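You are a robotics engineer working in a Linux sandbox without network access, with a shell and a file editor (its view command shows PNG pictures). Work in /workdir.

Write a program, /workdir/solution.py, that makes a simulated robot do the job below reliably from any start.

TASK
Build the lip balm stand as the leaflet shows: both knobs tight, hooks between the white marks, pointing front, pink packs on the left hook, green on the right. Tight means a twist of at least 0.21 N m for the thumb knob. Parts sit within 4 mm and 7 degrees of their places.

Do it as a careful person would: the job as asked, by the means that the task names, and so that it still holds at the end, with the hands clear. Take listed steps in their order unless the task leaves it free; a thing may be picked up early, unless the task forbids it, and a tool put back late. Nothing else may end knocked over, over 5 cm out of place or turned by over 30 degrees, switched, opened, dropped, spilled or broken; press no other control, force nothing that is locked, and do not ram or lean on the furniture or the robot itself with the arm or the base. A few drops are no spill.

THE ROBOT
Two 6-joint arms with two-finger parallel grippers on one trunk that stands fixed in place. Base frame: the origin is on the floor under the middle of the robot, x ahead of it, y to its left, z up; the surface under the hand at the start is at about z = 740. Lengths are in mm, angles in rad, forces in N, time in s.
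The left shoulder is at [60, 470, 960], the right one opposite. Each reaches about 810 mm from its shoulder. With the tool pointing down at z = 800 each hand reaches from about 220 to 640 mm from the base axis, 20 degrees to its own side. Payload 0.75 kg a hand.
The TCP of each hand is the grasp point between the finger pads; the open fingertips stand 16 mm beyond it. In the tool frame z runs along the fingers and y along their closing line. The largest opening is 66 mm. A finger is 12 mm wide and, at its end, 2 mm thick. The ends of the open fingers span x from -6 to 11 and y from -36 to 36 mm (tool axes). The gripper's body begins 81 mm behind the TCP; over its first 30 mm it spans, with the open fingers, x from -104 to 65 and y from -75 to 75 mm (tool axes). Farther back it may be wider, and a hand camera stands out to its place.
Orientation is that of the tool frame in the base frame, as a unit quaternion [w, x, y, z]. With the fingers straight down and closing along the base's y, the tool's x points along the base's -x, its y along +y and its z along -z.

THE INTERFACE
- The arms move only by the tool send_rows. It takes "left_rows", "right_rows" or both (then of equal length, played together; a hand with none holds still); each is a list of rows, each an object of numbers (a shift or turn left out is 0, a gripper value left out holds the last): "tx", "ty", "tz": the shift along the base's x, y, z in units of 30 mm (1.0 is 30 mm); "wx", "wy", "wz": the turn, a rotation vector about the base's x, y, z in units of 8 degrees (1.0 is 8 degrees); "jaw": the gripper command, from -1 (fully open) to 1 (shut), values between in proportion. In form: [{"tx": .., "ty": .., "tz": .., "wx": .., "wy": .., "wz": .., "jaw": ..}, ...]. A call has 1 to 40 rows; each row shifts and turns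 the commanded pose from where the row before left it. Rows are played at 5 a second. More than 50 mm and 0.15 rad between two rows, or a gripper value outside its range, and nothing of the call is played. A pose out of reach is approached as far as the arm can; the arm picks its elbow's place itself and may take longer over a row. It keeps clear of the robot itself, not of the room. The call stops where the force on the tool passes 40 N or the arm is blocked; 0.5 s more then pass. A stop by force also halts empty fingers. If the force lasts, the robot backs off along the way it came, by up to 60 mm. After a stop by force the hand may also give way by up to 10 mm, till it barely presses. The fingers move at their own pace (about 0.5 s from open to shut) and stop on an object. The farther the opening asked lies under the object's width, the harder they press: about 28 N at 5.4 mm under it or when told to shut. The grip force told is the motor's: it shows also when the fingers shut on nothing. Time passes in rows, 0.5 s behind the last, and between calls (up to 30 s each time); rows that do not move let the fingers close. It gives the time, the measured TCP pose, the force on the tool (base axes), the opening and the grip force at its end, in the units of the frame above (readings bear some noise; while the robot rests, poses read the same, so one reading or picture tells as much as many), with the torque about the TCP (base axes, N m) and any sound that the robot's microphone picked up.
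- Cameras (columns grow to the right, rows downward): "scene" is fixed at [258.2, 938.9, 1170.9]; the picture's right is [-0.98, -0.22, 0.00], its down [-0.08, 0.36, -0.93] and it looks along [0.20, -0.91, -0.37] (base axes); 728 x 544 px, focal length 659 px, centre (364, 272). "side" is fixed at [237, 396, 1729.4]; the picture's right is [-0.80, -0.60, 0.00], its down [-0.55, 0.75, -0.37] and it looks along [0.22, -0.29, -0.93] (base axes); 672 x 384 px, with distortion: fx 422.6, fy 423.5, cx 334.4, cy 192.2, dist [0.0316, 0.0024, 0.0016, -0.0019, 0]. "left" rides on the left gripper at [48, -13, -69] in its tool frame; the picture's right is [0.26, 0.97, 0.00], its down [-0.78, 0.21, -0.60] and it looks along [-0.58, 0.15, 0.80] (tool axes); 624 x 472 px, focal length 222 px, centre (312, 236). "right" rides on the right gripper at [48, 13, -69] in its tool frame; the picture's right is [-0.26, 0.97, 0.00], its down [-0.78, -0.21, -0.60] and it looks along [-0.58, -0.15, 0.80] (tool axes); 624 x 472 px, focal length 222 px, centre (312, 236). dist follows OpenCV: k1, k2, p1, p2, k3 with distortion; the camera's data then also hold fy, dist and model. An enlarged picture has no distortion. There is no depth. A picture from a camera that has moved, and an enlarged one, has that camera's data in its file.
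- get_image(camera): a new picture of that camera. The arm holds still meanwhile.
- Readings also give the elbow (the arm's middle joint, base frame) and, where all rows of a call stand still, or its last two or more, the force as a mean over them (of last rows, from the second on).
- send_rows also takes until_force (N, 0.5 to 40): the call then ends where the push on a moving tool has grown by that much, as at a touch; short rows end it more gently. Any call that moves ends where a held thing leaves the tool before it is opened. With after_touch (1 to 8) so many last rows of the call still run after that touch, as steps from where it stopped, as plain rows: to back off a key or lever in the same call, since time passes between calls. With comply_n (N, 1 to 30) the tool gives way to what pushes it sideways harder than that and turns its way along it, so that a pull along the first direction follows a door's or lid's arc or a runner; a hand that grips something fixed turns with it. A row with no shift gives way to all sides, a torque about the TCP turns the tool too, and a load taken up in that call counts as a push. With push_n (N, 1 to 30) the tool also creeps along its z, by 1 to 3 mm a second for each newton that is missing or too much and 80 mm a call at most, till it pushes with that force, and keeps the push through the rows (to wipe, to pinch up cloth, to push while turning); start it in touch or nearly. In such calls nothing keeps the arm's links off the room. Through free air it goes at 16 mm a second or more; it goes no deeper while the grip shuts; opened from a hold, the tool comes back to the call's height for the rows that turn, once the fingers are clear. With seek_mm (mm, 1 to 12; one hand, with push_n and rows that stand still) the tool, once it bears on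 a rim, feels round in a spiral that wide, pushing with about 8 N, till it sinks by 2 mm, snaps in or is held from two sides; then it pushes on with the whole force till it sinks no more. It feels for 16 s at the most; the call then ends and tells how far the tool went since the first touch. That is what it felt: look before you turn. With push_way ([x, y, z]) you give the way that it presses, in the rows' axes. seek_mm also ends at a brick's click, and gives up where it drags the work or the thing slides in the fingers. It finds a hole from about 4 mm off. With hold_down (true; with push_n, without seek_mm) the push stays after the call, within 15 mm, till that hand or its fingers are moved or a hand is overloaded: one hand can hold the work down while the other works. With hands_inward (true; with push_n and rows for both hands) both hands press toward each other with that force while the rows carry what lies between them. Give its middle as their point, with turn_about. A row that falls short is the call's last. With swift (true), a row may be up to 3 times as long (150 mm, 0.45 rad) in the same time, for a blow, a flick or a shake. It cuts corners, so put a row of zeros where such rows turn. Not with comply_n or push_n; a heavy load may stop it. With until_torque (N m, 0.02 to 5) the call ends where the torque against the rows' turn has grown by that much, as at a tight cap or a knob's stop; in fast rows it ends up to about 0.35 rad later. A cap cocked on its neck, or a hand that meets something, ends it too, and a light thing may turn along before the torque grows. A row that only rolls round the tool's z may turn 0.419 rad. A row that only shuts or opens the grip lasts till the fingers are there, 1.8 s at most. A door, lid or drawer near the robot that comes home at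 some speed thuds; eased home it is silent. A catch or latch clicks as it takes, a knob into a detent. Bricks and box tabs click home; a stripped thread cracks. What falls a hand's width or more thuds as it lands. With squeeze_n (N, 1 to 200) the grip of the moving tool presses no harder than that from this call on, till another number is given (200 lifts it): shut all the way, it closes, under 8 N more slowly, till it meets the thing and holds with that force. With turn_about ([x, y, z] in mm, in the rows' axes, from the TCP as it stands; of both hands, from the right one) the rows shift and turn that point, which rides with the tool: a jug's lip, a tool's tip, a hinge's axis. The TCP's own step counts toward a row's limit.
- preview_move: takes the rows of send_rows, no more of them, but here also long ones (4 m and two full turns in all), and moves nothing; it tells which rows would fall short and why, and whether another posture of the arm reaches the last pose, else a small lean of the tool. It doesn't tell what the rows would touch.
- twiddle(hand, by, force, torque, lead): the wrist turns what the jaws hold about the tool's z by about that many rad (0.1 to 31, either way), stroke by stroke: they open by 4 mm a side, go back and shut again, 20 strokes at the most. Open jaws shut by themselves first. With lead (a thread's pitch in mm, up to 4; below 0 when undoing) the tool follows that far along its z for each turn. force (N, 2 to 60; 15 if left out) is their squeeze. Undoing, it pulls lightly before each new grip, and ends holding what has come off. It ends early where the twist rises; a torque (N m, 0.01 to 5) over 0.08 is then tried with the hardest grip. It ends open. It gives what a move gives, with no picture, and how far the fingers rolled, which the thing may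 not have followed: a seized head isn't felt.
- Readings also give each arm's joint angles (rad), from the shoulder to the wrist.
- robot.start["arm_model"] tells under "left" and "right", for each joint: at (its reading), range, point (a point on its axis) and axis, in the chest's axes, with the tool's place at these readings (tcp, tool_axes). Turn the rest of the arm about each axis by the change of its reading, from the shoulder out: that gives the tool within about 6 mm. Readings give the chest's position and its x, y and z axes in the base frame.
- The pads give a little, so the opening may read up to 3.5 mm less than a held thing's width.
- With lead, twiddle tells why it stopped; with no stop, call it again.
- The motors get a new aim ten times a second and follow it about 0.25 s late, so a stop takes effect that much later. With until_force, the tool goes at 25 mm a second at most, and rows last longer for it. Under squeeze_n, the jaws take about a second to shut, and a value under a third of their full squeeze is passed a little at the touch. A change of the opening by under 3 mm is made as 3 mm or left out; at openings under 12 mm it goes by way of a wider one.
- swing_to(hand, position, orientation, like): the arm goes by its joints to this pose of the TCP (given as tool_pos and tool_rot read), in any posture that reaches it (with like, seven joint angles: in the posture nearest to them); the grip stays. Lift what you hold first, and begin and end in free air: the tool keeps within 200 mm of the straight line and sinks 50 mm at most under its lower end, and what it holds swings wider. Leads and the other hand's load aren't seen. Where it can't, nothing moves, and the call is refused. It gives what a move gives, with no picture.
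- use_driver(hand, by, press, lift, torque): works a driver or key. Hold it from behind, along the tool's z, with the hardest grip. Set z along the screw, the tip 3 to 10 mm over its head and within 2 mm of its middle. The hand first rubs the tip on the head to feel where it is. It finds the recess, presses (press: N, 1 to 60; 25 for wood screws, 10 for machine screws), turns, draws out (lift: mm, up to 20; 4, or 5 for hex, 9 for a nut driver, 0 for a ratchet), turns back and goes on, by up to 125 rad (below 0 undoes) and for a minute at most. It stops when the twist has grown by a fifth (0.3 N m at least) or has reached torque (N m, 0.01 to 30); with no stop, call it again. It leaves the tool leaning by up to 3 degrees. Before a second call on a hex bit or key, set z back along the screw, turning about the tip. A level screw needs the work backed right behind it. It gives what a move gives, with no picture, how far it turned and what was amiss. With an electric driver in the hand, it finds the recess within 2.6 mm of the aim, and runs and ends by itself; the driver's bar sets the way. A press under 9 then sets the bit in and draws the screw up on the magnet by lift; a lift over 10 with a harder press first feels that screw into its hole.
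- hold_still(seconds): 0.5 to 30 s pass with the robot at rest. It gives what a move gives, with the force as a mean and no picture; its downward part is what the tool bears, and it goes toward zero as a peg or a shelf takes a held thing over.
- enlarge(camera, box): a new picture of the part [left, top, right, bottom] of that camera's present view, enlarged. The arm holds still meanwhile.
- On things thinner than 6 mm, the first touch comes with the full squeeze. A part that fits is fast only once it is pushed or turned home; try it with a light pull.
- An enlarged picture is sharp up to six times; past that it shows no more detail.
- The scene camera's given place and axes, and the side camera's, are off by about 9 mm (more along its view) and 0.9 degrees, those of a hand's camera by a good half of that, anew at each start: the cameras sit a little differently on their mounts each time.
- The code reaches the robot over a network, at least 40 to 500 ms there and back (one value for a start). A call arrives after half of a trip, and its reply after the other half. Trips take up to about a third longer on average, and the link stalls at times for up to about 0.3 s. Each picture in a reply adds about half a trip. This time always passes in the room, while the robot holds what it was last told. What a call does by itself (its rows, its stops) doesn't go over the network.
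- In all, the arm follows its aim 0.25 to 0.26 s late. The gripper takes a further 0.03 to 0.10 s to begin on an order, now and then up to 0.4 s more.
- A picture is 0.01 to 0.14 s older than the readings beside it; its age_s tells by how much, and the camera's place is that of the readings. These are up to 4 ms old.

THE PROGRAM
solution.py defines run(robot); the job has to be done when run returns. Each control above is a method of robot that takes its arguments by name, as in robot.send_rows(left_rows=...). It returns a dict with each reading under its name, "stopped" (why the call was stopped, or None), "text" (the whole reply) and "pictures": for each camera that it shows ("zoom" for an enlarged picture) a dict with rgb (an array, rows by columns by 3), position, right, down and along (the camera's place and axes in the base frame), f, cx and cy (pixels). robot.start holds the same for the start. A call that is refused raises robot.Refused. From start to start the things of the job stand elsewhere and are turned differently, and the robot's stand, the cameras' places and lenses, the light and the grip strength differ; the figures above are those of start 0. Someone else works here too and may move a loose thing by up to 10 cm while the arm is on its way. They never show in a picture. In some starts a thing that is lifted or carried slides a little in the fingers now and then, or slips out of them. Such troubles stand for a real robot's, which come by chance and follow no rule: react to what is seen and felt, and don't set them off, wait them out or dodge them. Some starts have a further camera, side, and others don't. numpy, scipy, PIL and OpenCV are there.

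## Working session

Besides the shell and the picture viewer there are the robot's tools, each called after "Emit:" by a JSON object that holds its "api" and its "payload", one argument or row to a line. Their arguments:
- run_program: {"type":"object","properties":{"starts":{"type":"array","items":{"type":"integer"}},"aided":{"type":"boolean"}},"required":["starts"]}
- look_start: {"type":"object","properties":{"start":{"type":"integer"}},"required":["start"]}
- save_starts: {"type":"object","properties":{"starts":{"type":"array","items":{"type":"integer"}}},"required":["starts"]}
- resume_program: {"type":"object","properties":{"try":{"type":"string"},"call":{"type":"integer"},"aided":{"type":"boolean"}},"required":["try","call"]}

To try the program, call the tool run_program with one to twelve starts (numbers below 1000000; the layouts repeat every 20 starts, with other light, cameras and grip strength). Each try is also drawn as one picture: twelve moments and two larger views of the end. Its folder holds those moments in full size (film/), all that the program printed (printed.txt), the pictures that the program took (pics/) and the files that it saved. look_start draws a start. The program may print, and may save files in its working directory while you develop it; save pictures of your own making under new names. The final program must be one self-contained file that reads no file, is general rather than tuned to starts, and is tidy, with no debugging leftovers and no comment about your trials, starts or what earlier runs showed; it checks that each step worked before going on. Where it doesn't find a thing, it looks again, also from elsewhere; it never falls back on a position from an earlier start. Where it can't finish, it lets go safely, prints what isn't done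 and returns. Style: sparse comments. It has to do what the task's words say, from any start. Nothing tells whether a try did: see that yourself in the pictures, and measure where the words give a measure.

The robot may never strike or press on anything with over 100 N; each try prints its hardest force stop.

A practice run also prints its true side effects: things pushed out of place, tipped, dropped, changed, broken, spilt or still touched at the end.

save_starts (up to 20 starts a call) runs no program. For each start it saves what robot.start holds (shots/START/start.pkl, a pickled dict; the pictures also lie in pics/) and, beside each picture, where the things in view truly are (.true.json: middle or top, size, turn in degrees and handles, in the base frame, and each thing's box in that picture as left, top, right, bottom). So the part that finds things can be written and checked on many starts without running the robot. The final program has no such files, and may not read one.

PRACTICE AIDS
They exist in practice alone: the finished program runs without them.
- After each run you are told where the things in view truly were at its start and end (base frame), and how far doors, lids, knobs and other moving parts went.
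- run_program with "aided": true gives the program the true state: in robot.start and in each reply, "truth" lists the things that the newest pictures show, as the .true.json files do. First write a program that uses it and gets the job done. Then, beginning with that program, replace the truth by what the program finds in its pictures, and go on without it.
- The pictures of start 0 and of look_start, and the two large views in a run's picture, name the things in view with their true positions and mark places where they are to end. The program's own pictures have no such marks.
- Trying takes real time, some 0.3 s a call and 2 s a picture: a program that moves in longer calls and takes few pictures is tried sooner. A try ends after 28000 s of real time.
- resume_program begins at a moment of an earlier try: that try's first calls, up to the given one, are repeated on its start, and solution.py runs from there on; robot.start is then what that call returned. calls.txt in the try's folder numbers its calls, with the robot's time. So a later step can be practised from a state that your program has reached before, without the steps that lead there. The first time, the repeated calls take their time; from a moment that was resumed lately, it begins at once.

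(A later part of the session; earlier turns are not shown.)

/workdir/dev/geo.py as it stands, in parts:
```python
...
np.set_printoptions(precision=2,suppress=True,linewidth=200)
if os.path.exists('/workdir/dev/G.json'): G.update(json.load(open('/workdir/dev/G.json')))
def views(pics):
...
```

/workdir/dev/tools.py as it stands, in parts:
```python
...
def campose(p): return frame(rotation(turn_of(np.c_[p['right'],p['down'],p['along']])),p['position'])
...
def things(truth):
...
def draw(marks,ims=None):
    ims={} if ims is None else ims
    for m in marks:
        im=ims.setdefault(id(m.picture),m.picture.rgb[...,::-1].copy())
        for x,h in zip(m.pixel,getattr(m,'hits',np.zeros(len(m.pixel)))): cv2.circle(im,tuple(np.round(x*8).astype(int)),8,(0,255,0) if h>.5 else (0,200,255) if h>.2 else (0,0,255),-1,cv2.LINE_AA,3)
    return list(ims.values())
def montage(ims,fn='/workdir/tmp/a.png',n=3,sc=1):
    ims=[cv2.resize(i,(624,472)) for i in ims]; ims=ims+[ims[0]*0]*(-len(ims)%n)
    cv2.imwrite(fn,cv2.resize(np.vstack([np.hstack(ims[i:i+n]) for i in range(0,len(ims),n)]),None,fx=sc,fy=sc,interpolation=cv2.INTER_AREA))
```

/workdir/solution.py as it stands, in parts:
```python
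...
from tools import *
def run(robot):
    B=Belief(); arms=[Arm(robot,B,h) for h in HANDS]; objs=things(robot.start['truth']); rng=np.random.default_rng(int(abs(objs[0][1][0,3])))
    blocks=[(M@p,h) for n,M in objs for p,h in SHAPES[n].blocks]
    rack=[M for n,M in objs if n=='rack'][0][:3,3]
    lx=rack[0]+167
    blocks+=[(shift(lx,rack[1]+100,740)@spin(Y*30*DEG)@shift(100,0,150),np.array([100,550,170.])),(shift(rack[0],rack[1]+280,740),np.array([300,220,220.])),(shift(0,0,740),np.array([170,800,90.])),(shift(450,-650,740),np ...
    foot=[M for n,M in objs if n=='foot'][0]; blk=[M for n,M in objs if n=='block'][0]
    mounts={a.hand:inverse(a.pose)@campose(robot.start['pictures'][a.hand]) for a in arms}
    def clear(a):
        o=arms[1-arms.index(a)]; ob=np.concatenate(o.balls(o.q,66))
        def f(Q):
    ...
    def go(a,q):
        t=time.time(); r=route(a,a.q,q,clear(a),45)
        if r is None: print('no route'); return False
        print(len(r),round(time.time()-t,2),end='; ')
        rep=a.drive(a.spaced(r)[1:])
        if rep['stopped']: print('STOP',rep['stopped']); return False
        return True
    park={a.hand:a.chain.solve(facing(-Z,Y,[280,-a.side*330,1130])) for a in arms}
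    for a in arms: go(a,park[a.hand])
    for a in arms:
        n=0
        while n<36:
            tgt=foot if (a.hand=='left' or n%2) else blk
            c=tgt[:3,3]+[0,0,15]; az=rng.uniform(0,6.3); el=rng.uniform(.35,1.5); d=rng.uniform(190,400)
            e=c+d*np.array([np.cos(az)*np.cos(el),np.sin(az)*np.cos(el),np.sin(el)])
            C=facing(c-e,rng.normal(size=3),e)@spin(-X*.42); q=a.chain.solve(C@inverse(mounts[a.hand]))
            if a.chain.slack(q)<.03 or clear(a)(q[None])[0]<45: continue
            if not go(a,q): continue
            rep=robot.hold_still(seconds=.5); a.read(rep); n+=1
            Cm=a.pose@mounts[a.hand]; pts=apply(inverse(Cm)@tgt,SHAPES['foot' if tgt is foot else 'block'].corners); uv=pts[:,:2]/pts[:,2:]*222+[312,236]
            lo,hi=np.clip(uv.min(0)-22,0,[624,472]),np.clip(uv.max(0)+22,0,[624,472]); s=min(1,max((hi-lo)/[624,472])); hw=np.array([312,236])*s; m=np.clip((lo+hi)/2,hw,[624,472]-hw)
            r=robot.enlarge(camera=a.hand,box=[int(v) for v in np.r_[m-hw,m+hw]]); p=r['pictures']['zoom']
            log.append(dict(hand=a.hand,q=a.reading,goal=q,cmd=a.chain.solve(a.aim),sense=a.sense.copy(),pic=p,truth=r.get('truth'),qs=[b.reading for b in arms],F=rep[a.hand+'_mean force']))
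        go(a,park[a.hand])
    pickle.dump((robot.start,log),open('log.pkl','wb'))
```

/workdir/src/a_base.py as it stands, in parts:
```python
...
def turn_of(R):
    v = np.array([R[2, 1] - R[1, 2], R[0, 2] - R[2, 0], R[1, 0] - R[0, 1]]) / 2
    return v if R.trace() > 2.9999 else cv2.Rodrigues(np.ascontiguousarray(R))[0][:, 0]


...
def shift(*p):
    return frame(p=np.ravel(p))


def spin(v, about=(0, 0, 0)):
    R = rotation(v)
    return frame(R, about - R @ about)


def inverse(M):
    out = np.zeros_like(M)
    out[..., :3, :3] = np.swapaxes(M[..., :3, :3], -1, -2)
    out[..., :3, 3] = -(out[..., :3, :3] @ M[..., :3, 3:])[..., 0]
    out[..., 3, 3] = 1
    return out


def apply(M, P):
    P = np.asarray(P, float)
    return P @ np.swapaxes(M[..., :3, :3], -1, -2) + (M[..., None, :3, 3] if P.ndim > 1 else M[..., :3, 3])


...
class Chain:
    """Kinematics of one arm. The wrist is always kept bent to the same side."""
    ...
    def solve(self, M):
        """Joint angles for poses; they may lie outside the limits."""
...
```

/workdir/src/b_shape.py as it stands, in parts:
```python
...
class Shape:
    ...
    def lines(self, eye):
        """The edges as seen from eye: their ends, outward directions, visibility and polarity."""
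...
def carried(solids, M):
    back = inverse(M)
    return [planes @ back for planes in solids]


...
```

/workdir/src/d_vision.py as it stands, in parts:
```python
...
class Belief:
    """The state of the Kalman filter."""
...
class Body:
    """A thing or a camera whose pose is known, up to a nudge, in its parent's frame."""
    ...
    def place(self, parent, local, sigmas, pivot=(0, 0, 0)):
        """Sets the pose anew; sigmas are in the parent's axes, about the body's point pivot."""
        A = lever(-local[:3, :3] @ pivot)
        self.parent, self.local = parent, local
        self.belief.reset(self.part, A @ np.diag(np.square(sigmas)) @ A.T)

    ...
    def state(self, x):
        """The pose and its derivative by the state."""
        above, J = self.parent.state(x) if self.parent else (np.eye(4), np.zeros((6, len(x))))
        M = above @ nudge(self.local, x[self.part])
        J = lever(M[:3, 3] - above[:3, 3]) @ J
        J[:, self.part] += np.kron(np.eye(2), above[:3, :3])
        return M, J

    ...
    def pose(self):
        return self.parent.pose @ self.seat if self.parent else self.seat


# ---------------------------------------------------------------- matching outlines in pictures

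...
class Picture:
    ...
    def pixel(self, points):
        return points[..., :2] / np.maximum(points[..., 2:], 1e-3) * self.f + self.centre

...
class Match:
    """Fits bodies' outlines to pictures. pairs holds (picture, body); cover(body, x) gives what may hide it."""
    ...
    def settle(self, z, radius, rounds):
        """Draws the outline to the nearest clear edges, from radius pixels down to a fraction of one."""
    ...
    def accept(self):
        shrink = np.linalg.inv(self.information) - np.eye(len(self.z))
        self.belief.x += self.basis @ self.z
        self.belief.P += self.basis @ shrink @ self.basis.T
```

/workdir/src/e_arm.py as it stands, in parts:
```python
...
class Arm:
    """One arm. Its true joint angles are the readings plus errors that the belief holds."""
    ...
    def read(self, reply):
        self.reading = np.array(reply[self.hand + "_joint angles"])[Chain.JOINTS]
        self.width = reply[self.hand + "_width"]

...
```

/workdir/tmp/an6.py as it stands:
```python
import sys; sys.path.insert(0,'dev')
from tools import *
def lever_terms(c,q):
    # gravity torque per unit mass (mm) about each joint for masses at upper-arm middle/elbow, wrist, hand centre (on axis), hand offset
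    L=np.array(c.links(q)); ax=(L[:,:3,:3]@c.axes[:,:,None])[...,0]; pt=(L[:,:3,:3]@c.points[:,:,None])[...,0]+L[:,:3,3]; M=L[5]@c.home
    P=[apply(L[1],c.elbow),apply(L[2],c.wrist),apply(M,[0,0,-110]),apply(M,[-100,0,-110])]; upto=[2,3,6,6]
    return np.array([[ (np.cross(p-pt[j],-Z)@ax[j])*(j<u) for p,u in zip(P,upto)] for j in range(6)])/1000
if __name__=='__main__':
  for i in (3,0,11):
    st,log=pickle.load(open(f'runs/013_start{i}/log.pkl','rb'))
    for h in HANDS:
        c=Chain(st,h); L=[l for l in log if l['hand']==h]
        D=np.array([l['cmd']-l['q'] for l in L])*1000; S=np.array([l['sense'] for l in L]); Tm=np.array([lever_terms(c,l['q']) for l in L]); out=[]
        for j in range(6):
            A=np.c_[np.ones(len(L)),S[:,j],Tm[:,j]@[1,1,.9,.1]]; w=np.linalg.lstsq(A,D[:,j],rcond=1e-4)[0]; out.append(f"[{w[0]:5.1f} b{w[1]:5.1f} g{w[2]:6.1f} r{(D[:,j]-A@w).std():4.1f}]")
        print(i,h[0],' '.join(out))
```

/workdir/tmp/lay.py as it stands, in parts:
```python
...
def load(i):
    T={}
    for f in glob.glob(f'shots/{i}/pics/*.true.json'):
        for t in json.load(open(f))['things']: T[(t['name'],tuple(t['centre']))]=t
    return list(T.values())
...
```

```bash
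cd /workdir; cat > tmp/an7.py <<'E'
import sys; sys.path.insert(0,'dev')
from tools import *
np.set_printoptions(precision=0,suppress=True,linewidth=200)
for i,h in ((3,'left'),(0,'left')):
    st,log=pickle.load(open(f'runs/013_start{i}/log.pkl','rb'))
    c=Chain(st,h); L=[l for l in log if l['hand']==h]
    for l in L[:14] if i==3 else L[::4]: 
        d=gap(c.pose(l['q']),c.pose(l['cmd'])); print((l['cmd']-l['q'])*1000,l['sense'],l['q']*100,d[:3],d[3:]*1000)
E
python3 tmp/an7.py; sed -n 1,24p runs/013_start3/calls.txt | tr '\n' ';'
```

```text
[  4.  13.  11.  12. -31. -20.] [-1.  1.  1.  1. -1. -1.] [   8.    0.  231.  116.   86. -174.] [ 1.  2. -8.] [16. -3. 11.]
[ 12.   1.  11. -34. -30.  31.] [ 1.  1. -1. -1.  1.  1.] [ 78.  20. 167.  -9.  98. -97.] [ 2. -2. -2.] [  1. -30.   5.]
[ -5. -16.  35.  11. -57. -11.] [-1.  1. -1.  1.  1. -1.] [  61.   33.  145.   14.  113. -249.] [ 2. -0. -1.] [-27. -29.   5.]
[-4.  3.  1. 15. -4. -1.] [ 1.  1. -1. -1.  1.  1.] [ 77.  45. 106.   1. 148. 145.] [-0. -1. -2.] [-10.  11.   2.]
[  2. -21.  49.  -3. -63.   1.] [ 1.  1.  1. -1. -1. -1.] [  81.   67.  105.  -12.  139. -258.] [ 0. -2. -3.] [-24. -24.  -8.]
[  7. -56.  37. -20. -30.  11.] [-1. -1. -1.  1.  1.  1.] [ 72.  53.  86.   0. 172. -79.] [-3.  3. 17.] [-18. -49.   8.]
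[ -4. -33.  25. -16. -43.  17.] [ 1. -1.  1. -1. -1. -1.] [ 118.   54.  163.  -88.  104. -265.] [ 1. -3.  9.] [-46. -10. -20.]
[-10. -35.  16.  34. -20. -26.] [-1. -1. -1.  1.  1.  1.] [ 34.  35. 140.  51. 126. 234.] [ 1. -0. 15.] [-41. -38.   4.]
[  3. -21.  40. -12. -46.  22.] [ 1.  1. -1. -1.  1. -1.] [ 125.   65.  110.  -68.  153. -224.] [ 1. -1. -0.] [-26. -17. -16.]
[  1. -15.   2.  -8. -11.  -1.] [-1. -1.  1.  1. -1.  1.] [  4.   5. 199.  86. 117. -69.] [0. 1. 3.] [ 11. -21.   2.]
[ 0.  8. -5. -2.  6.  6.] [ 1.  1. -1. -1.  1.  1.] [119.  40. 124. -44. 148. 109.] [ 0. -0. -2.] [6. 1. 7.]
[ -5.  -8.  42.   7. -63. -12.] [-1.  1.  1.  1. -1. -1.] [  75.   44.  143.   -3.  107. -270.] [ 1.  0. -7.] [-24. -18.  -6.]
[ -12.   -5.   19.  158.   21. -160.] [-1. -1.  1.  1. -1.  1.] [ 52.  26. 221. 164.  35. 165.] [4. 1. 5.] [-36. -33.  11.]
[  1.  -2.  29. -32. -41.  31.] [ 1.  1.  1. -1. -1.  1.] [ 118.   56.  162.  -87.  105. -200.] [ 0. -1. -5.] [-17. -11. -22.]
[-10.  -3.  14.  24. -26. -14.] [-1.  1. -1.  1. -1.  1.] [ 50.  20. 140.  10. 127. 212.] [ 2. -1. -1.] [-26.  -6.   1.]
[  1.  10. -21.  -5.   9.  -1.] [-1.  1. -1.  1.  1.  1.] [ 47.  88.  72.  15. 166.  24.] [ 2. -0.  0.] [ 4. -4. -3.]
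[  3.   8.   0. -10.  -6.  -0.] [-1.  1.  1.  1. -1. -1.] [ 42.  51. 130.  22. 127. -26.] [ 1.  0. -5.] [10. -1. -4.]
[  2. -64. 122. -30. -60. -44.] [-1.  1. -1.  1.  1. -1.] [ 17.  90.  28.  46. 211. -40.] [-1.  1. -0.] [  8. -15.  -7.]
[   16. -1153.  1787.    84. -1204.  2169.] [ 1. -1.  1.  1. -1.  1.] [  41.  108.   16.   20.  205. -156.] [-134.   43.   44.] [-245.  313. 2320.]
[  444.  -792.  1618.  -583.  -501. -2259.] [ 1. -1.  1. -1. -1. -1.] [ 62. 125.   2. -22. 163. 293.] [-208.   -3.    5.] [-1441.  -515.  2714.]
[ 227. -391.  230.  708.   49. 1410.] [ 1. -1.  1. -1. -1.  1.] [  72.   42.  204. -184.   47.   79.] [-128.   -6.   59.] [-1427.   349.  1300.]
[  512. -1033.  1365.  -465.  -310.  -612.] [ 1. -1.  1. -1. -1. -1.] [ 32. 113.  25.   9. 152. -54.] [-261.  -53.  130.] [  570.  -253. -1127.]
[   12. -1267.  1654.   273.  -487.   974.] [ 1. -1.  1.  1. -1.  1.] [ 32. 114.  25.   9. 149. -56.] [-260.   36.  133.] [-487.  280. 1009.]
1 2.1 s send_rows;2 3.9 s send_rows;3 8.3 s send_rows;4 9.5 s hold_still;5 9.8 s enlarge;6 12.7 s send_rows;7 13.9 s hold_still;8 14.2 s enlarge;9 17.2 s send_rows;10 18.5 s hold_still;11 18.7 s enlarge;12 25.4 s send_rows;13 26.7 s hold_still;14 27.2 s enlarge;15 34.3 s send_rows;16 35.6 s hold_still;17 35.8 s enlarge;18 39.7 s send_rows;19 41.0 s hold_still;20 41.3 s enlarge;21 47.2 s send_rows;22 48.5 s hold_still;23 48.7 s enlarge;24 57.7 s send_rows;
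```

```bash
cd /workdir; cat >> dev/tools.py <<'E'
class Recorder:
    """logs every call's text to talk.txt"""
    def __init__(s,robot):
        s._r=robot; s.start=robot.start; s.Refused=robot.Refused; s.n=0; s._f=open('talk.txt','w'); s.truth=robot.start.get('truth'); s.last=None
    def __getattr__(s,name):
        fn=getattr(s._r,name)
        def call(**k):
            s.n+=1; s._f.write(f"## {s.n} {name} { {a:(len(v) if a.endswith('_rows') else v) for a,v in k.items()} }\n")
            try: r=fn(**k)
            except s.Refused as e: s._f.write(f'REFUSED {e}\n'); s._f.flush(); raise
            if name not in('enlarge','get_image'): s._f.write(r['text']+'\n'); s.last=r
            s._f.flush(); s.truth=r.get('truth') or s.truth
            return r
        return call
E
python3 - <<'E'
s=open('/workdir/solution.py').read()
s=s.replace("def run(robot):\n","def run(robot):\n    robot=Recorder(robot)\n").replace("        print(len(r),round(time.time()-t,2),end='; ')\n","")
s=s.replace("    for a in arms:\n        n=0\n        while n<36:","    robot.preview_move(left_rows=[{'tx':0.}])\n    for a in arms[:1]:\n        n=0\n        while n<18:")
s=s.replace("            log.append(","            robot.preview_move(left_rows=[{'tx':0.}]); robot._f.write(f'AIM {a.aim[:3,3]} {turn_of(a.aim[:3,:3])} lead {(a.chain.solve(a.aim)-a.reading)*1000}\\n')\n            log.append(")
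open('/workdir/solution.py','w').write(s)
E
```

```text
(no output)
```

Emit:
{"api": "run_program", "payload": {
  "starts": [0],
  "aided": true
}}

```text
start 0: the program ran to its end; ended at 92 s after 76 calls; force stops 0; side effects: none; picture: runs/014_start0/film.png
truly, at the start (base frame, mm): stand foot middle [512.0, 185.0, 764.0], turned 170.0 degrees; square post middle [547.0, 328.0, 748.0], turned -93.0 degrees; square post middle [543.0, 402.0, 748.0], turned -101.0 degrees; cross bar middle [342.0, 163.0, 750.0], turned -91.0 degrees; display hook middle [572.0, -56.0, 787.0], turned -83.0 degrees; lip balm pack middle [375.0, -80.0, 801.0], turned -83.0 degrees; lip balm pack middle [449.0, -156.0, 801.0], turned -83.0 degrees; display hook middle [582.0, -140.0, 787.0], turned -83.0 degrees; lip balm pack middle [385.0, -163.0, 801.0], turned -83.0 degrees; lip balm pack middle [439.0, -72.0, 801.0], turned -83.0 degrees; thumb knob middle [313.0, 332.0, 750.0], turned 64.0 degrees; thumb knob middle [355.0, 405.0, 750.0], turned 56.0 degrees; lotion pump middle [398.0, 484.0, 815.0], turned 0.0 degrees; lotion pump middle [473.0, 484.0, 815.0], turned 0.0 degrees; lotion pump middle [548.0, 484.0, 815.0], turned 0.0 degrees; pump rack middle [473.0, 490.0, 785.0], turned -90.0 degrees
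truly, at the end (base frame, mm): stand foot middle [512.0, 185.0, 764.0], turned 170.0 degrees; square post middle [547.0, 328.0, 748.0], turned -93.0 degrees; square post middle [543.0, 402.0, 748.0], turned -101.0 degrees; cross bar middle [342.0, 163.0, 750.0], turned -91.0 degrees; display hook middle [572.0, -56.0, 787.0], turned -83.0 degrees; lip balm pack middle [375.0, -80.0, 801.0], turned -83.0 degrees; lip balm pack middle [449.0, -156.0, 801.0], turned -83.0 degrees; display hook middle [582.0, -140.0, 787.0], turned -83.0 degrees; lip balm pack middle [385.0, -163.0, 801.0], turned -83.0 degrees; lip balm pack middle [439.0, -72.0, 801.0], turned -83.0 degrees; thumb knob middle [313.0, 332.0, 750.0], turned 64.0 degrees; thumb knob middle [355.0, 405.0, 750.0], turned 56.0 degrees; stand leaflet middle [777.0, 250.0, 873.0], turned -90.0 degrees; lotion pump middle [548.0, 484.0, 815.0], turned 0.0 degrees; lotion pump middle [473.0, 484.0, 815.0], turned 0.0 degrees; lotion pump middle [398.0, 484.0, 815.0], turned 0.0 degrees
```

```bash
cd /workdir; sed -n 1,48p runs/014_start0/talk.txt | cut -c1-260; grep -v -E "^(left_|right_|chest|time|## [0-9]+ (hold|enl|prev))" runs/014_start0/talk.txt | tail -n +12 | cut -c1-330 | tail -40
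```

```text
## 1 send_rows {'left_rows': 6}
time: 2.0
left_tool_pos: [281.2, 330.0, 1132.5]
left_tool_rot: [-0.002, 0.001, 1.0, 0.0]
left_ft_force: [8.0, -6.5, 5.9]
left_torque: [-0.05, -0.18, 0.04]
left_width: 65.9
left_finger_force: 0.1
left_joint angles: [0.564, -0.293, 0.0, 1.635, 0.002, 1.803, 0.56]
left_elbow: [35.0, 486.1, 1263.9]
right_tool_pos: [282.8, -64.2, 1054.4]
right_tool_rot: [-0.002, -0.002, 1.0, -0.003]
right_ft_force: [-1.6, -2.9, -1.2]
right_torque: [0.01, 0.08, 0.0]
right_width: 65.9
right_finger_force: 0.0
right_joint angles: [1.068, 0.382, 0.0, 1.061, 0.002, 1.707, 1.065]
right_elbow: [140.0, -324.1, 1216.1]
left joints allow a turn about the tool's z of: [3.491, -2.443]
chest position: [0.0, -0.0, 959.9]
chest axes: [[1.0, 0.0, 0.0], [0.0, 1.0, 0.0], [0.0, 0.0, 1.0]]
## 2 send_rows {'right_rows': 8}
time: 4.3
left_tool_pos: [280.7, 330.4, 1132.4]
left_tool_rot: [-0.002, 0.001, 1.0, 0.0]
left_ft_force: [7.0, -6.4, 3.9]
left_torque: [-0.05, -0.05, 0.01]
left_width: 65.9
left_finger_force: 0.0
left_joint angles: [0.562, -0.295, 0.0, 1.639, 0.002, 1.803, 0.56]
left_elbow: [34.1, 486.1, 1264.1]
right_tool_pos: [280.3, -330.3, 1137.0]
right_tool_rot: [0.001, 0.0, 1.0, 0.006]
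right_ft_force: [7.9, 5.1, 5.8]
right_torque: [0.19, -0.29, -0.03]
right_width: 65.9
right_finger_force: 0.0
right_joint angles: [0.559, -0.3, 0.0, 1.627, 0.009, 1.808, 0.559]
right_elbow: [33.1, -486.8, 1264.0]
right joints allow a turn about the tool's z of: [2.443, -3.491]
chest position: [0.0, -0.0, 959.9]
chest axes: [[1.0, 0.0, 0.0], [0.0, 1.0, 0.0], [0.0, 0.0, 1.0]]
## 3 preview_move {'left_rows': 1}
every row is in reach
## 4 send_rows {'left_rows': 13}
time: 7.7
left_tool_pos: [463.3, 227.4, 1043.3]
left_tool_rot: [0.014, 0.722, -0.676, 0.143]
AIM [ 407.68  281.76 1025.54] [2.67 0.58 0.54] lead [  3.58 -38.11  33.47  -3.7  -53.1   -2.64]
## 44 send_rows {'left_rows': 26}
left joints allow a turn about the tool's z of: [4.189, -1.745]
every row is in reach
AIM [395.35  53.06 921.93] [-0.24  2.55  0.7 ] lead [ -2.57   9.44 -23.03   5.59  14.67   9.03]
## 48 send_rows {'left_rows': 12}
left joints allow a turn about the tool's z of: [4.887, -1.222]
every row is in reach
AIM [509.02 190.17 910.49] [-1.88  2.5  -0.08] lead [ -7.29 -44.06  16.11  14.36 -19.43  -2.27]
## 52 send_rows {'left_rows': 18}
left joints allow a turn about the tool's z of: [2.618, -3.491]
every row is in reach
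AIM [ 550.52  309.73 1035.93] [-1.16 -2.76  0.63] lead [  2.13 -64.49 127.18 -34.54 -61.41 -46.12]
## 56 send_rows {'left_rows': 11}
left joints allow a turn about the tool's z of: [1.222, -4.712]
every row is in reach
AIM [546.88 234.38 976.63] [ 2.67  1.48 -0.3 ] lead [   5.09 -307.24  623.46  -40.25 -351.06  -90.65]
## 60 send_rows {'left_rows': 4}
left hand out of reach, approached as far as the arm can: row 1 (row 1: the arm is stretched; short by 6.0 mm and 0.035 rad)
left joints allow a turn about the tool's z of: [1.396, -4.538]
every row is in reach
AIM [518.39 162.36 937.22] [-2.35 -1.87 -0.1 ] lead [ 210.81 -168.5   387.34 -292.74 -252.04  361.23]
## 64 send_rows {'left_rows': 16}
left hand out of reach, approached as far as the arm can: row 1 (row 1: the arm is stretched; short by 14.0 mm and 0.087 rad)
left joints allow a turn about the tool's z of: [1.396, -4.538]
every row is in reach
AIM [392.61 131.32 871.39] [-2.64 -0.57 -1.26] lead [  714.25  -541.42  1568.65 -1215.47  -926.2    543.92]
## 68 send_rows {'left_rows': 28}
left hand out of reach, approached as far as the arm can: row 1 (row 1: the arm is stretched; short by 20.0 mm and 0.122 rad)
left joints allow a turn about the tool's z of: [1.396, -4.538]
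every row is in reach
AIM [413.02 265.26 997.82] [-0.46  2.8  -0.61] lead [   15.03 -1136.26  1766.42    84.44 -1197.39  2172.52]
## 72 send_rows {'left_rows': 28}
left hand out of reach, approached as far as the arm can: row 1 (row 1: the arm is stretched; short by 9.0 mm and 0.14 rad)
left joints allow a turn about the tool's z of: [1.396, -4.538]
every row is in reach
AIM [283.23  83.42 949.89] [-2.45 -1.19 -1.49] lead [ 1003.87  -544.97  1346.23 -1125.63  -478.51   969.86]
## 76 send_rows {'left_rows': 28}
left hand out of reach, approached as far as the arm can: row 1 (row 1: the arm is stretched; short by 33.0 mm and 0.14 rad)
left joints allow a turn about the tool's z of: [1.396, -4.538]
```

```bash
cd /workdir; cat > tmp/an8.py <<'E'
import sys; sys.path.insert(0,'dev'); sys.path.insert(0,'tmp')
from tools import *
from an6 import lever_terms
from scipy.optimize import least_squares
for i in (3,0,11):
    st,log=pickle.load(open(f'runs/013_start{i}/log.pkl','rb'))
    for h in HANDS:
        c=Chain(st,h); L=[]
        for l in log:
            if l['hand']!=h: continue
            if np.abs(l['cmd']-l['q'])[:3].max()>.25: break
            L.append(l)
        A=c.pose(np.array([l['cmd'] for l in L])); Q=np.array([l['q'] for l in L]); S=np.array([l['sense'] for l in L]); Tm=np.array([lever_terms(c,q) for q in Q])
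        tau=Tm@[.55,.55,.85,.08]*9.81
        def res(p):
            B=A@spin(p[3:6]/1000); B[:,:3,3]+=p[:3]
            return ((c.solve(B)-Q)*1000-S*p[6:12]-tau*p[12:18]).ravel()
        r=least_squares(res,np.zeros(18),loss='soft_l1',f_scale=4); p=r.x
        q0=np.array(st[h+'_joint angles'])[Chain.JOINTS]; B=c.pose(q0)@spin(p[3:6]/1000); B[:3,3]+=p[:3]
        np.set_printoptions(precision=1); print(i,h[0],len(L),'off',p[:6],'band',p[6:12],'g',p[13:18],'rms',r.fun.reshape(-1,6).std(0),'lead0',(c.solve(B)-q0)*1000, 'tau0',lever_terms(c,q0)@[.55,.55,.85,.08]*9.81)
E
python3 tmp/an8.py
```

```text
3 l 36 off [  0.2  -1.4   8.4  12.6 -15.2   0. ] band [ 2.  17.5  6.2  2.5  3.9  4.2] g [ -2.6  -2.1  -9.2  -6.1 -28.4] rms [1.6 3.2 4.  2.5 3.6 3.3] lead0 [  2.6 -13.6  -8.2  -1.1   2.1   2.6] tau0 [ 0.   7.1  4.4  0.1  0.  -0. ]
3 r 36 off [ -0.4  -0.4   6.9 -13.9 -12.6   1.4] band [ 1.  19.   5.   2.2  1.9  2.7] g [-2.7 -1.7 -7.5  3.2 -6.7] rms [1.7 3.9 6.5 2.2 3.5 3.6] lead0 [  0.5 -12.7  -6.8  -0.7   0.7   1.8] tau0 [ 0.   6.1  4.4  0.1  0.  -0. ]
0 l 13 off [  1.6  -0.1   7.1  11.7 -15.2  -3. ] band [ 2.3 19.9  5.4  2.7  3.8  2.6] g [-2.8 -2.1 -8.2  8.4 34.6] rms [1.4 2.9 2.2 2.  2.5 2.9] lead0 [ -1.9 -13.1  -6.1  -1.1   0.    1.4] tau0 [ 0.   6.5  4.3  0.1  0.1 -0. ]
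0 r 36 off [ -0.2  -0.7  10.  -19.7  -9.7  -0.2] band [ 2.9 19.2  6.3  2.9  3.2  2.3] g [ -2.9  -1.5  -7.7  -0.9 -41. ] rms [1.5 5.8 5.  4.8 3.9 4.8] lead0 [ -0.8 -16.   -8.8   1.    2.8  -0.8] tau0 [ 0.   7.7  4.4  0.1  0.  -0. ]
11 l 36 off [ -2.6   1.1   8.5  10.8 -15.6  -2.6] band [ 4.1 18.   2.7  2.3  1.5  3.9] g [ -4.3   1.9  -2.9  -7.8 -74. ] rms [ 2.3  8.5 12.3  3.6  7.7  4.4] lead0 [  0.2 -22.9   0.6   1.5   3.4   2.6] tau0 [ 0.   6.1  4.4  0.   0.1 -0. ]
11 r 32 off [  0.2  -0.4   8.7 -18.3 -13.7   0.7] band [ 1.5 19.4  8.1  1.5  2.5  3.1] g [ -2.8  -1.1 -14.6  -5.4 -57.1] rms [ 1.2  4.8 12.7  4.3  7.6  4.8] lead0 [ -0.8 -18.   -0.9   0.   -3.9  -0.2] tau0 [ 0.   7.8  4.4  0.1  0.  -0. ]
```

```bash
cd /workdir; cat > dev/bundle.py <<'E'
"""geometry by bundle adjustment. usage: bundle.py iterations [show indices]"""
from tools import *
import json,c_parts
from multiprocessing import Pool
GF='/workdir/dev/G.json'
if os.path.exists(GF): G.update(json.load(open(GF)))
OWN=dict(foot='ft fr sx sy so si sr',bar='bx bR bhole bt bz0 bz1 m1 m2 mw',post='pl pR pr',knob='kR kz kr kR2',block='kt ry rw rt',hook='hf hb hlow hz hR hl hty htz hpl hlowb hs',pink='ct cr oz ow oh orr',green='ct cr oz ow oh orr',rack='at au aw2 al2')
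NAMES=sorted({k for v in OWN.values() for k in v.split()})
def data():
    D=[]
    st,pics=pickle.load(open('/workdir/runs/008_start18/pics.pkl','rb'))
    for p in pics:
        if D and D[-1]['hand']==p['cam'] and np.abs(p['position']-D[-1]['pics'][0]['position']).max()<1.5: D[-1]['pics'].append(p)
        else: D.append(dict(st=st,hand=p['cam'],pics=[p],objs=things(st['truth']),run=18))
    for i in (3,0,11):
        st,log=pickle.load(open(f'/workdir/runs/013_start{i}/log.pkl','rb')); tr={}
        for t in st['truth']+[t for l in log for t in l['truth'] or []]: tr.setdefault((t['name'],round(t['centre'][0]/9),round(t['centre'][1]/9)),t)
        for l in log:
            if np.abs(l['cmd']-l['q'])[:3].max()<.25: D.append(dict(st=st,hand=l['hand'],pics=[l['pic']],objs=things(list(tr.values())),q=l['q'],sense=l['sense'],run=i))
    return D
def solve(d,objs=None,tight=False):
    B=Belief(); cam=Body(B); C0=campose(d['pics'][0]); cam.place(None,C0,[8,8,8,.045,.045,.045]); a=Arm.__new__(Arm)
    st=d['st']; c=Chain(st,d['hand']); Xm=inverse(c.pose(np.array(st[d['hand']+'_joint angles'])[Chain.JOINTS]))@campose(st['pictures'][d['hand']])
    bodies=[]
    for n,M in objs or d['objs']:
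        b=Body(B,n); b.place(None,M,[.05,.05,.02,1e-4,1e-4,2e-4] if tight and n in('foot','block') else [2,2,1.5,.04,.04,.04] if n in('pink','green') else [3,3,2,.04,.04,.04] if n=='hook' else [.6,.6,.03,1e-4,1e-4,.007]); bodies.append(b)
    def cover(body,x):
        M=cam.state(x)[0]@inverse(Xm); out=[]
        for s,n in((-1,'fingera'),(1,'fingerb')): out+=[p-[0,0,0,6] for p in carried(SHAPES[n].solids,M@shift(0,s*33,0))]
        for b in bodies:
            if b is not body: out+=carried(b.shape.solids,b.state(x)[0])
        return out
    P=[Picture(p,cam) for p in d['pics']]
    m=Match(B,[(P[0],b) for b in bodies if b.kind in('foot','block','bar','knob','pink','green')],cover).run()
    if m.quality<.4: return None,None
    x0,P0=B.x.copy(),B.P.copy(); m.accept(); pairs=[]
    for p in P:
        for b in bodies:
            m=Match(B,[(p,b)],cover).run(2)
            if m.quality>.33 and m.count>15: m.accept(); pairs.append((p,b))
    if not pairs: return None,None
    x=B.x.copy(); B.x,B.P=x0,P0; m=Match(B,pairs,cover); z=np.linalg.lstsq(m.basis,x-x0,rcond=None)[0]
    vars(m).update(m.settle(z,2.5,2)); m.accept(); return m,cam
def one(k):
    m,cam=solve(D[k]); n=len(NAMES)
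    if m is None: return np.zeros((n,n)),np.zeros(n),0
    Jg=[]
    for mk in m.marks:
        view=inverse(cam.pose)@mk.body.pose; eye=inverse(view)[:3,3]; J=np.zeros((len(mk.edge),n))
        def at(s):
            a,b=s.lines(eye)[:2]; return (mk.picture.pixel(apply(view,a[mk.edge]+(b-a)[mk.edge]*mk.share[:,None]))*mk.normal).sum(1)
        x0=at(mk.body.shape)
        for name in OWN[mk.body.kind].split(): J[:,NAMES.index(name)]=np.clip((at(VAR[mk.body.kind,name])-x0)/.02,-40,40)
        Jg.append(J)
    Jg=np.concatenate(Jg); Jz,w,r=(np.concatenate([getattr(k,a) for k in m.marks]) for a in('across','trust','miss'))
    Hgz=(Jg.T*w)@Jz
    return (Jg.T*w)@Jg-Hgz@np.linalg.solve(m.information,Hgz.T),Jg.T@(w*r),m.quality
def remake():
    for k in MAKE: SHAPES[k]=MAKE[k](G)
if __name__=='__main__':
    D=data(); remake()
    for it in range(int(sys.argv[1])):
        VAR={(k,n):MAKE[k]({**G,n:G[n]+.02}) for k in OWN for n in OWN[k].split()}
        with Pool(2) as p: R=p.map(one,[k for k in range(len(D)) if k<14 or k%2==it%2])
        H=sum(r[0] for r in R)+np.eye(len(NAMES))*.5; d=np.linalg.solve(H,sum(r[1] for r in R)); sg=np.sqrt(np.diag(np.linalg.inv(H)))
        for n,v in zip(NAMES,d): G[n]=round(G[n]+float(np.clip(1.3*v,-1.5,1.5)),3)
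        for n in('fr','sr','pr','kr'): G[n]=max(G[n],.05)
        remake(); json.dump(G,open(GF,'w')); print(np.mean([r[2] for r in R]))
    if int(sys.argv[1]): print(' '.join(f'{n}={G[n]:.2f}({v:+.2f}±{s:.2f})' for n,v,s in zip(NAMES,d,sg)))
    ims=[]
    for k in map(int,sys.argv[2:]):
        m,cam=solve(D[k]); ims+=draw(m.marks) if m else [D[k]['pics'][0]['rgb'][...,::-1]]
    if ims: montage(ims[:12],n=3)
E
export OMP_NUM_THREADS=1; cd dev; time python3 bundle.py 0 2 8 9 20 100
```

```text
Traceback (most recent call last):
  File "/workdir/dev/bundle.py", line 61, in <module>
    D=data(); remake()
  File "/workdir/dev/bundle.py", line 19, in data
    if np.abs(l['cmd']-l['q'])[:3].max()<.25: D.append(dict(st=st,hand=l['hand'],pics=[l['pic']],objs=things(list(tr.values())),q=l['q'],sense=l['sense'],run=i))
                                                                                                      ~~~~~~^^^^^^^^^^^^^^^^^^^
  File "/workdir/dev/tools.py", line 20, in things
    o=[truthpose(t) for t in truth]; o=[(n,M) for n,M in o if n]; names=[n for n,M in o]
       ~~~~~~~~~^^^
  File "/workdir/dev/tools.py", line 7, in truthpose
    n=t['name'];c=np.array(t['centre']);R=rotation(Z*t['yaw']*DEG)
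                                                     ~^^^^^^^
KeyError: 'yaw'

real	0m0.530s
user	0m0.321s
sys	0m0.135s
```

View /workdir/tmp/a.png

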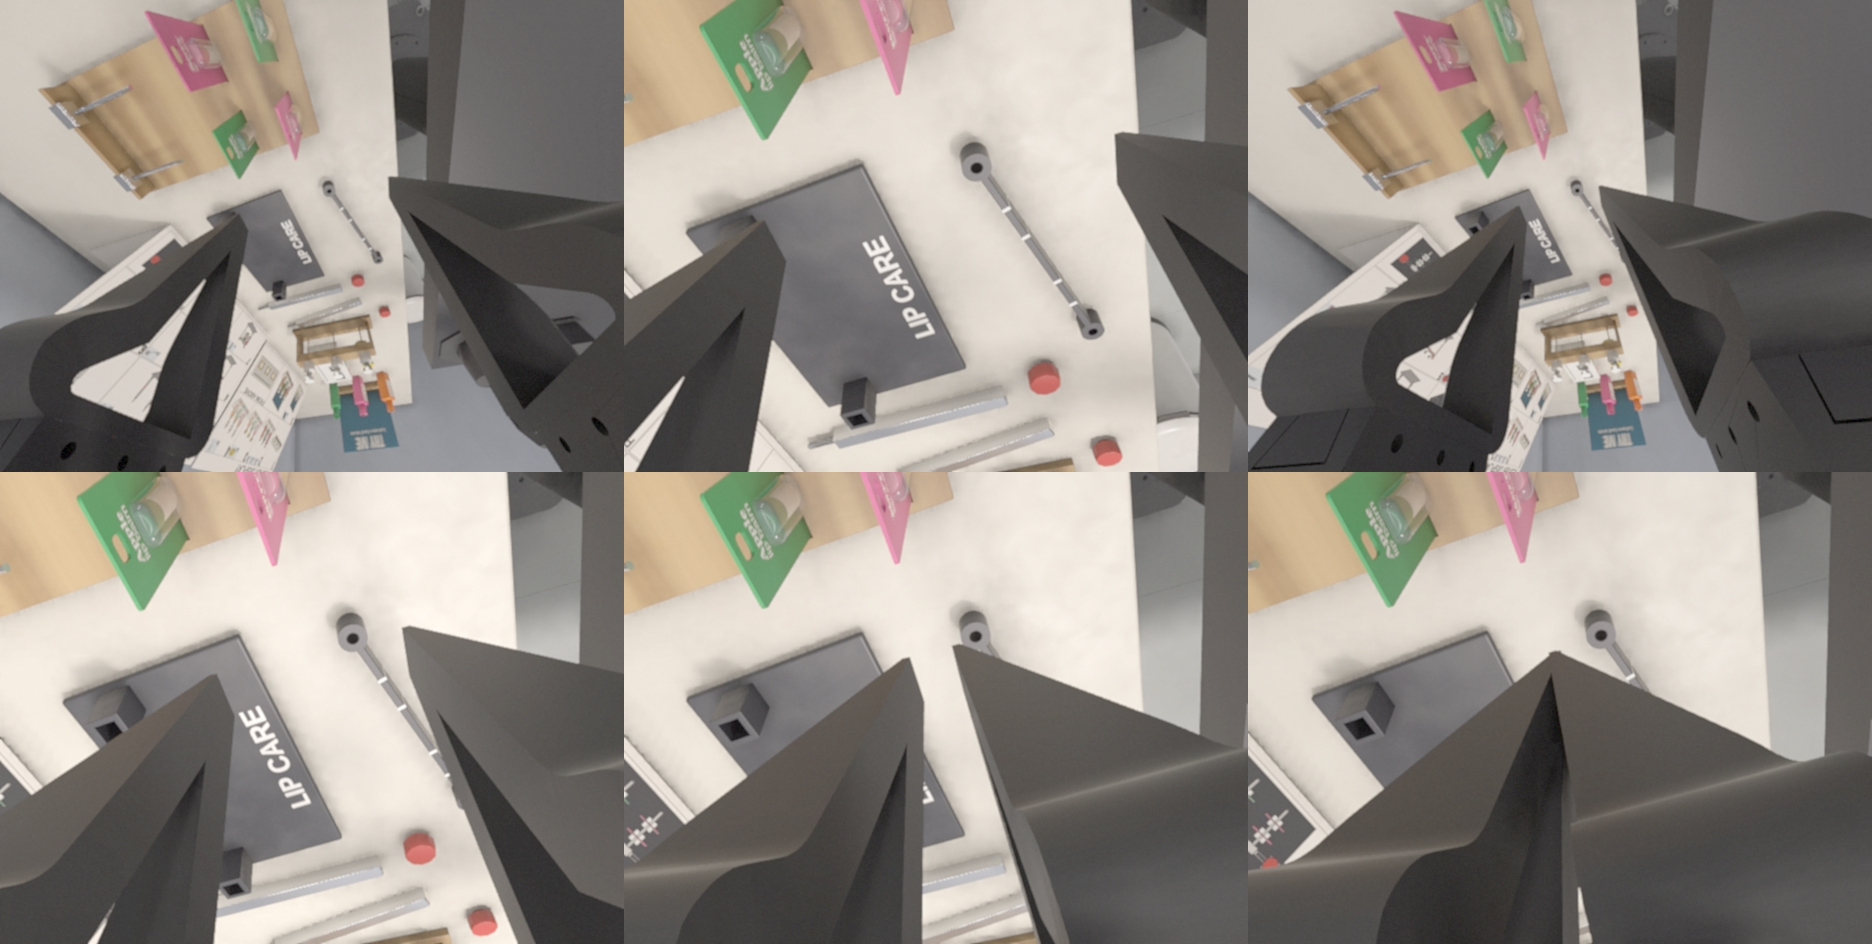

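```bash
cd /workdir; sed -i "s/R=rotation(Z\*t\['yaw'\]\*DEG)/R=rotation(Z*t.get('yaw',0)*DEG)/" dev/tools.py; export OMP_NUM_THREADS=1; cd dev; time python3 bundle.py 0 2 8 20 100 && python3 -c "
import cv2; a=cv2.imread('../tmp/a.png'); print(a.shape)"
```

```text
(1416, 1872, 3)
real	0m4.464s
user	0m3.858s
sys	0m0.462s
```

View /workdir/tmp/a.png

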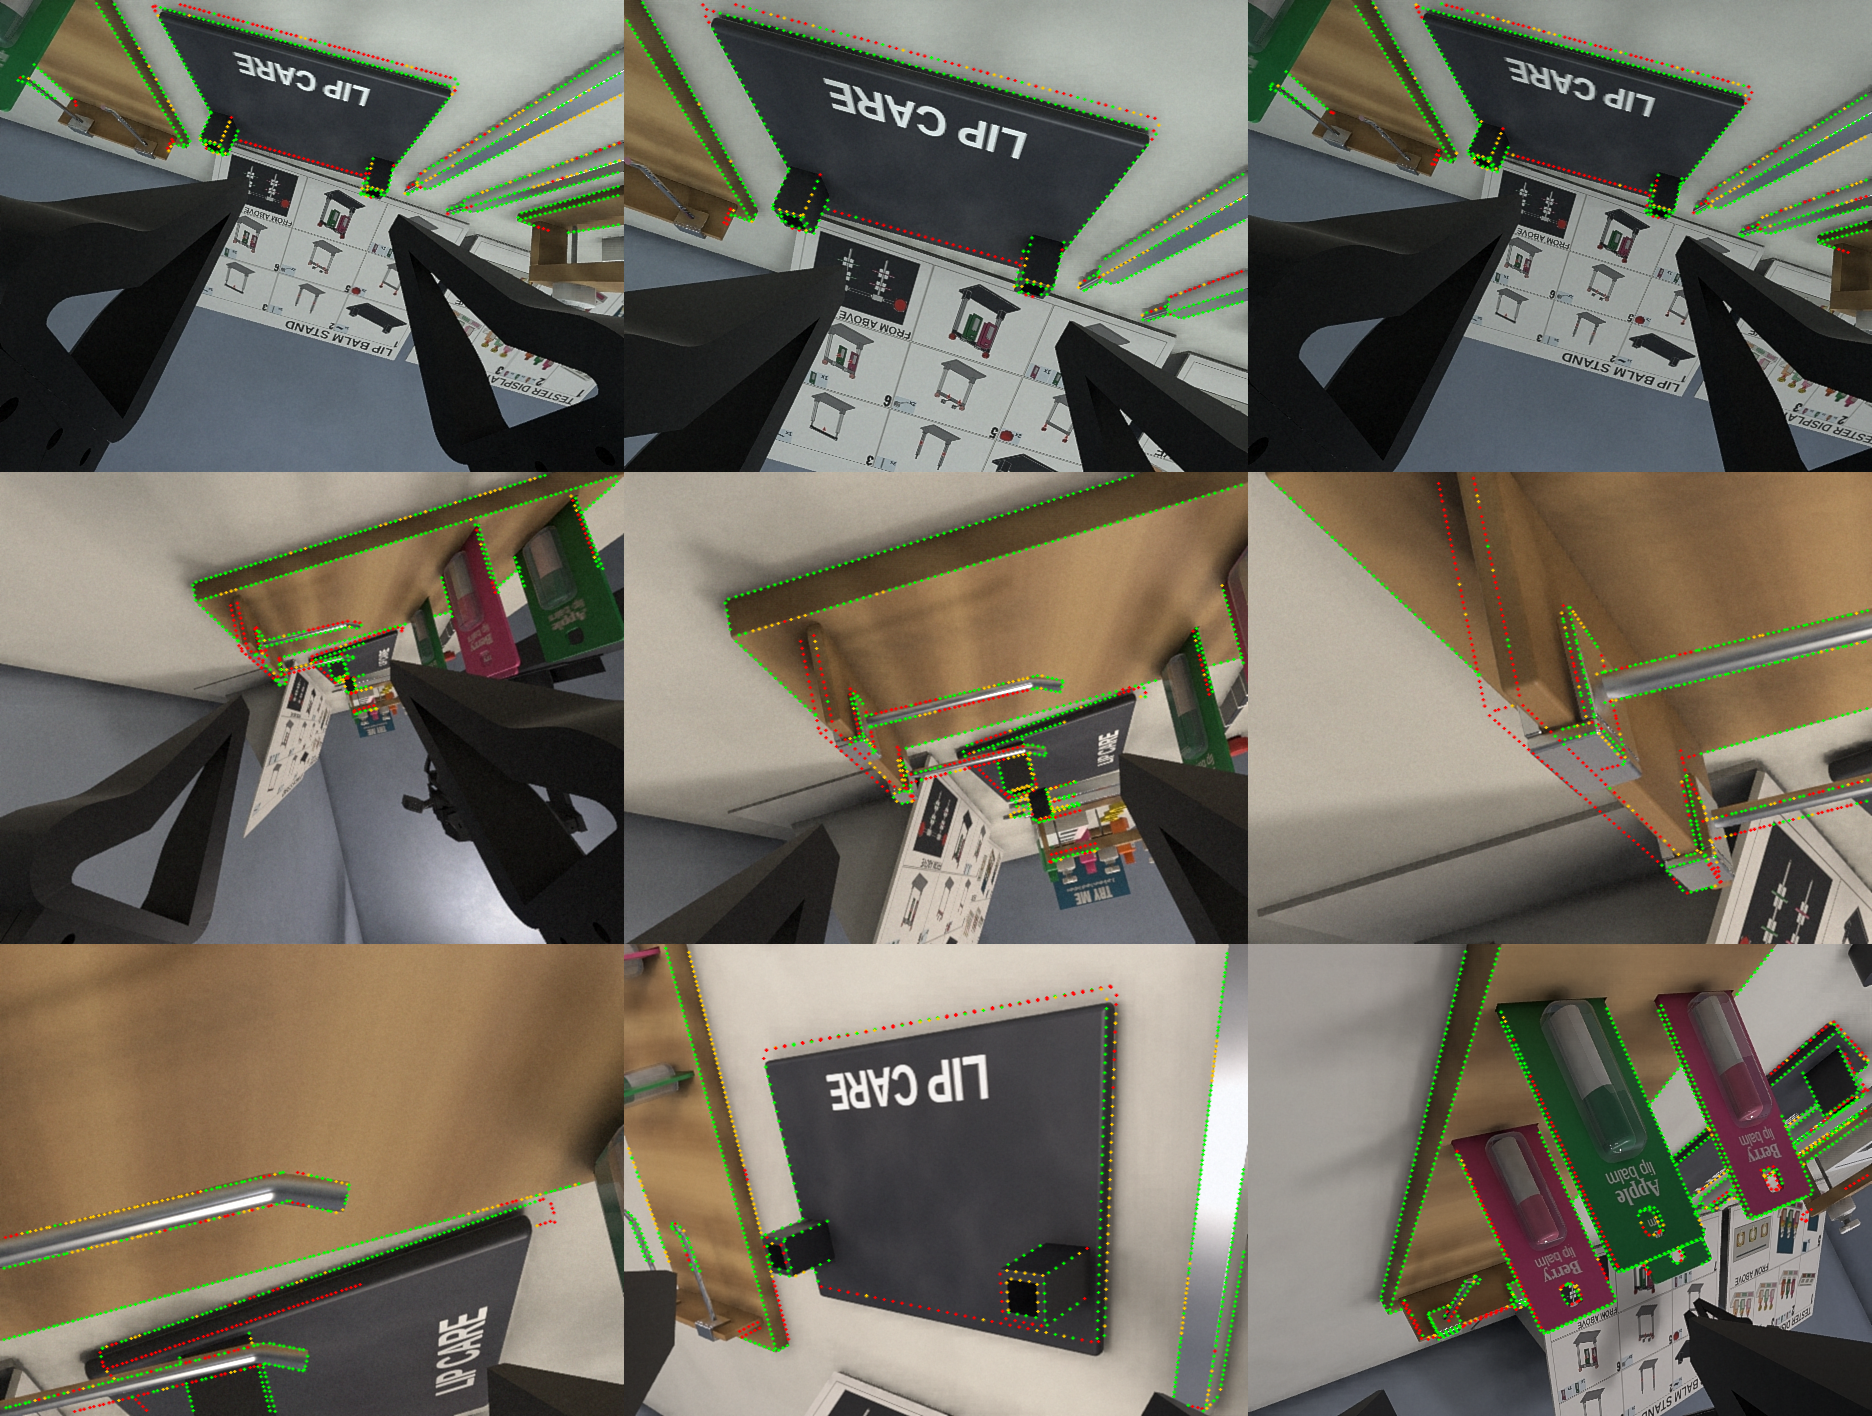

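```bash
cd /workdir/dev; echo '{"sy":30,"ry":120,"hb":6,"hf":6,"hpl":2,"htop":2.5,"hz":8,"hlow":19.5,"hl":83,"hty":92.5}' > G.json; sed -i 's/p-\[0,0,0,6\]/p-[0,0,0,2.5]/' bundle.py; sed -i "s/hook='hf hb hlow/hook='hb htop hlow/" bundle.py; export OMP_NUM_THREADS=1; time python3 bundle.py 5 8 20 100
```

```text
0.6752542873363708
0.7269197265108637
0.7487698481885636
0.7394661632799481
0.7661361109525815
al2=110.36(-0.67±0.39) at=10.94(+0.07±0.07) au=16.54(+1.45±0.36) aw2=20.39(-0.10±0.11) bR=10.14(-0.08±0.01) bhole=4.15(-0.07±0.02) bt=2.93(+0.02±0.01) bx=98.05(+0.02±0.04) bz0=0.82(+0.22±0.08) bz1=19.91(+0.08±0.04) cr=3.00(-0.03±0.05) ct=0.88(+0.01±0.01) fr=3.10(+0.15±0.07) ft=9.75(+0.06±0.04) hR=2.08(-0.01±0.01) hb=5.66(-0.03±0.03) hl=78.49(-0.22±0.15) hlow=19.70(+0.05±0.04) hlowb=14.01(+0.47±0.40) hpl=2.60(+0.08±0.04) hs=1.52(+0.66±0.15) htop=1.83(+0.05±0.03) hty=89.76(-0.08±0.09) htz=6.28(+0.63±0.16) hz=10.80(+0.36±0.05) kR=14.51(-0.02±0.04) kR2=10.41(+0.13±0.09) kr=1.86(-0.16±0.14) kt=15.70(+0.03±0.04) kz=3.58(+0.04±0.10) m1=27.05(-0.02±0.02) m2=57.15(-0.01±0.03) mw=1.58(+0.08±0.01) oh=6.25(-0.05±0.02) orr=3.59(-0.05±0.05) ow=6.21(+0.02±0.01) oz=102.05(-0.10±0.02) pR=3.62(-0.01±0.02) pl=191.44(+0.22±0.05) pr=1.44(+0.06±0.03) rt=3.07(+0.00±0.03) rw=68.00(+0.61±0.07) ry=119.82(+0.01±0.05) si=7.91(-0.03±0.01) so=12.78(+0.03±0.01) sr=2.24(+0.12±0.05) sx=98.25(-0.02±0.02) sy=30.16(-0.03±0.02)
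real	2m25.509s
user	4m31.295s
sys	0m3.831s
```

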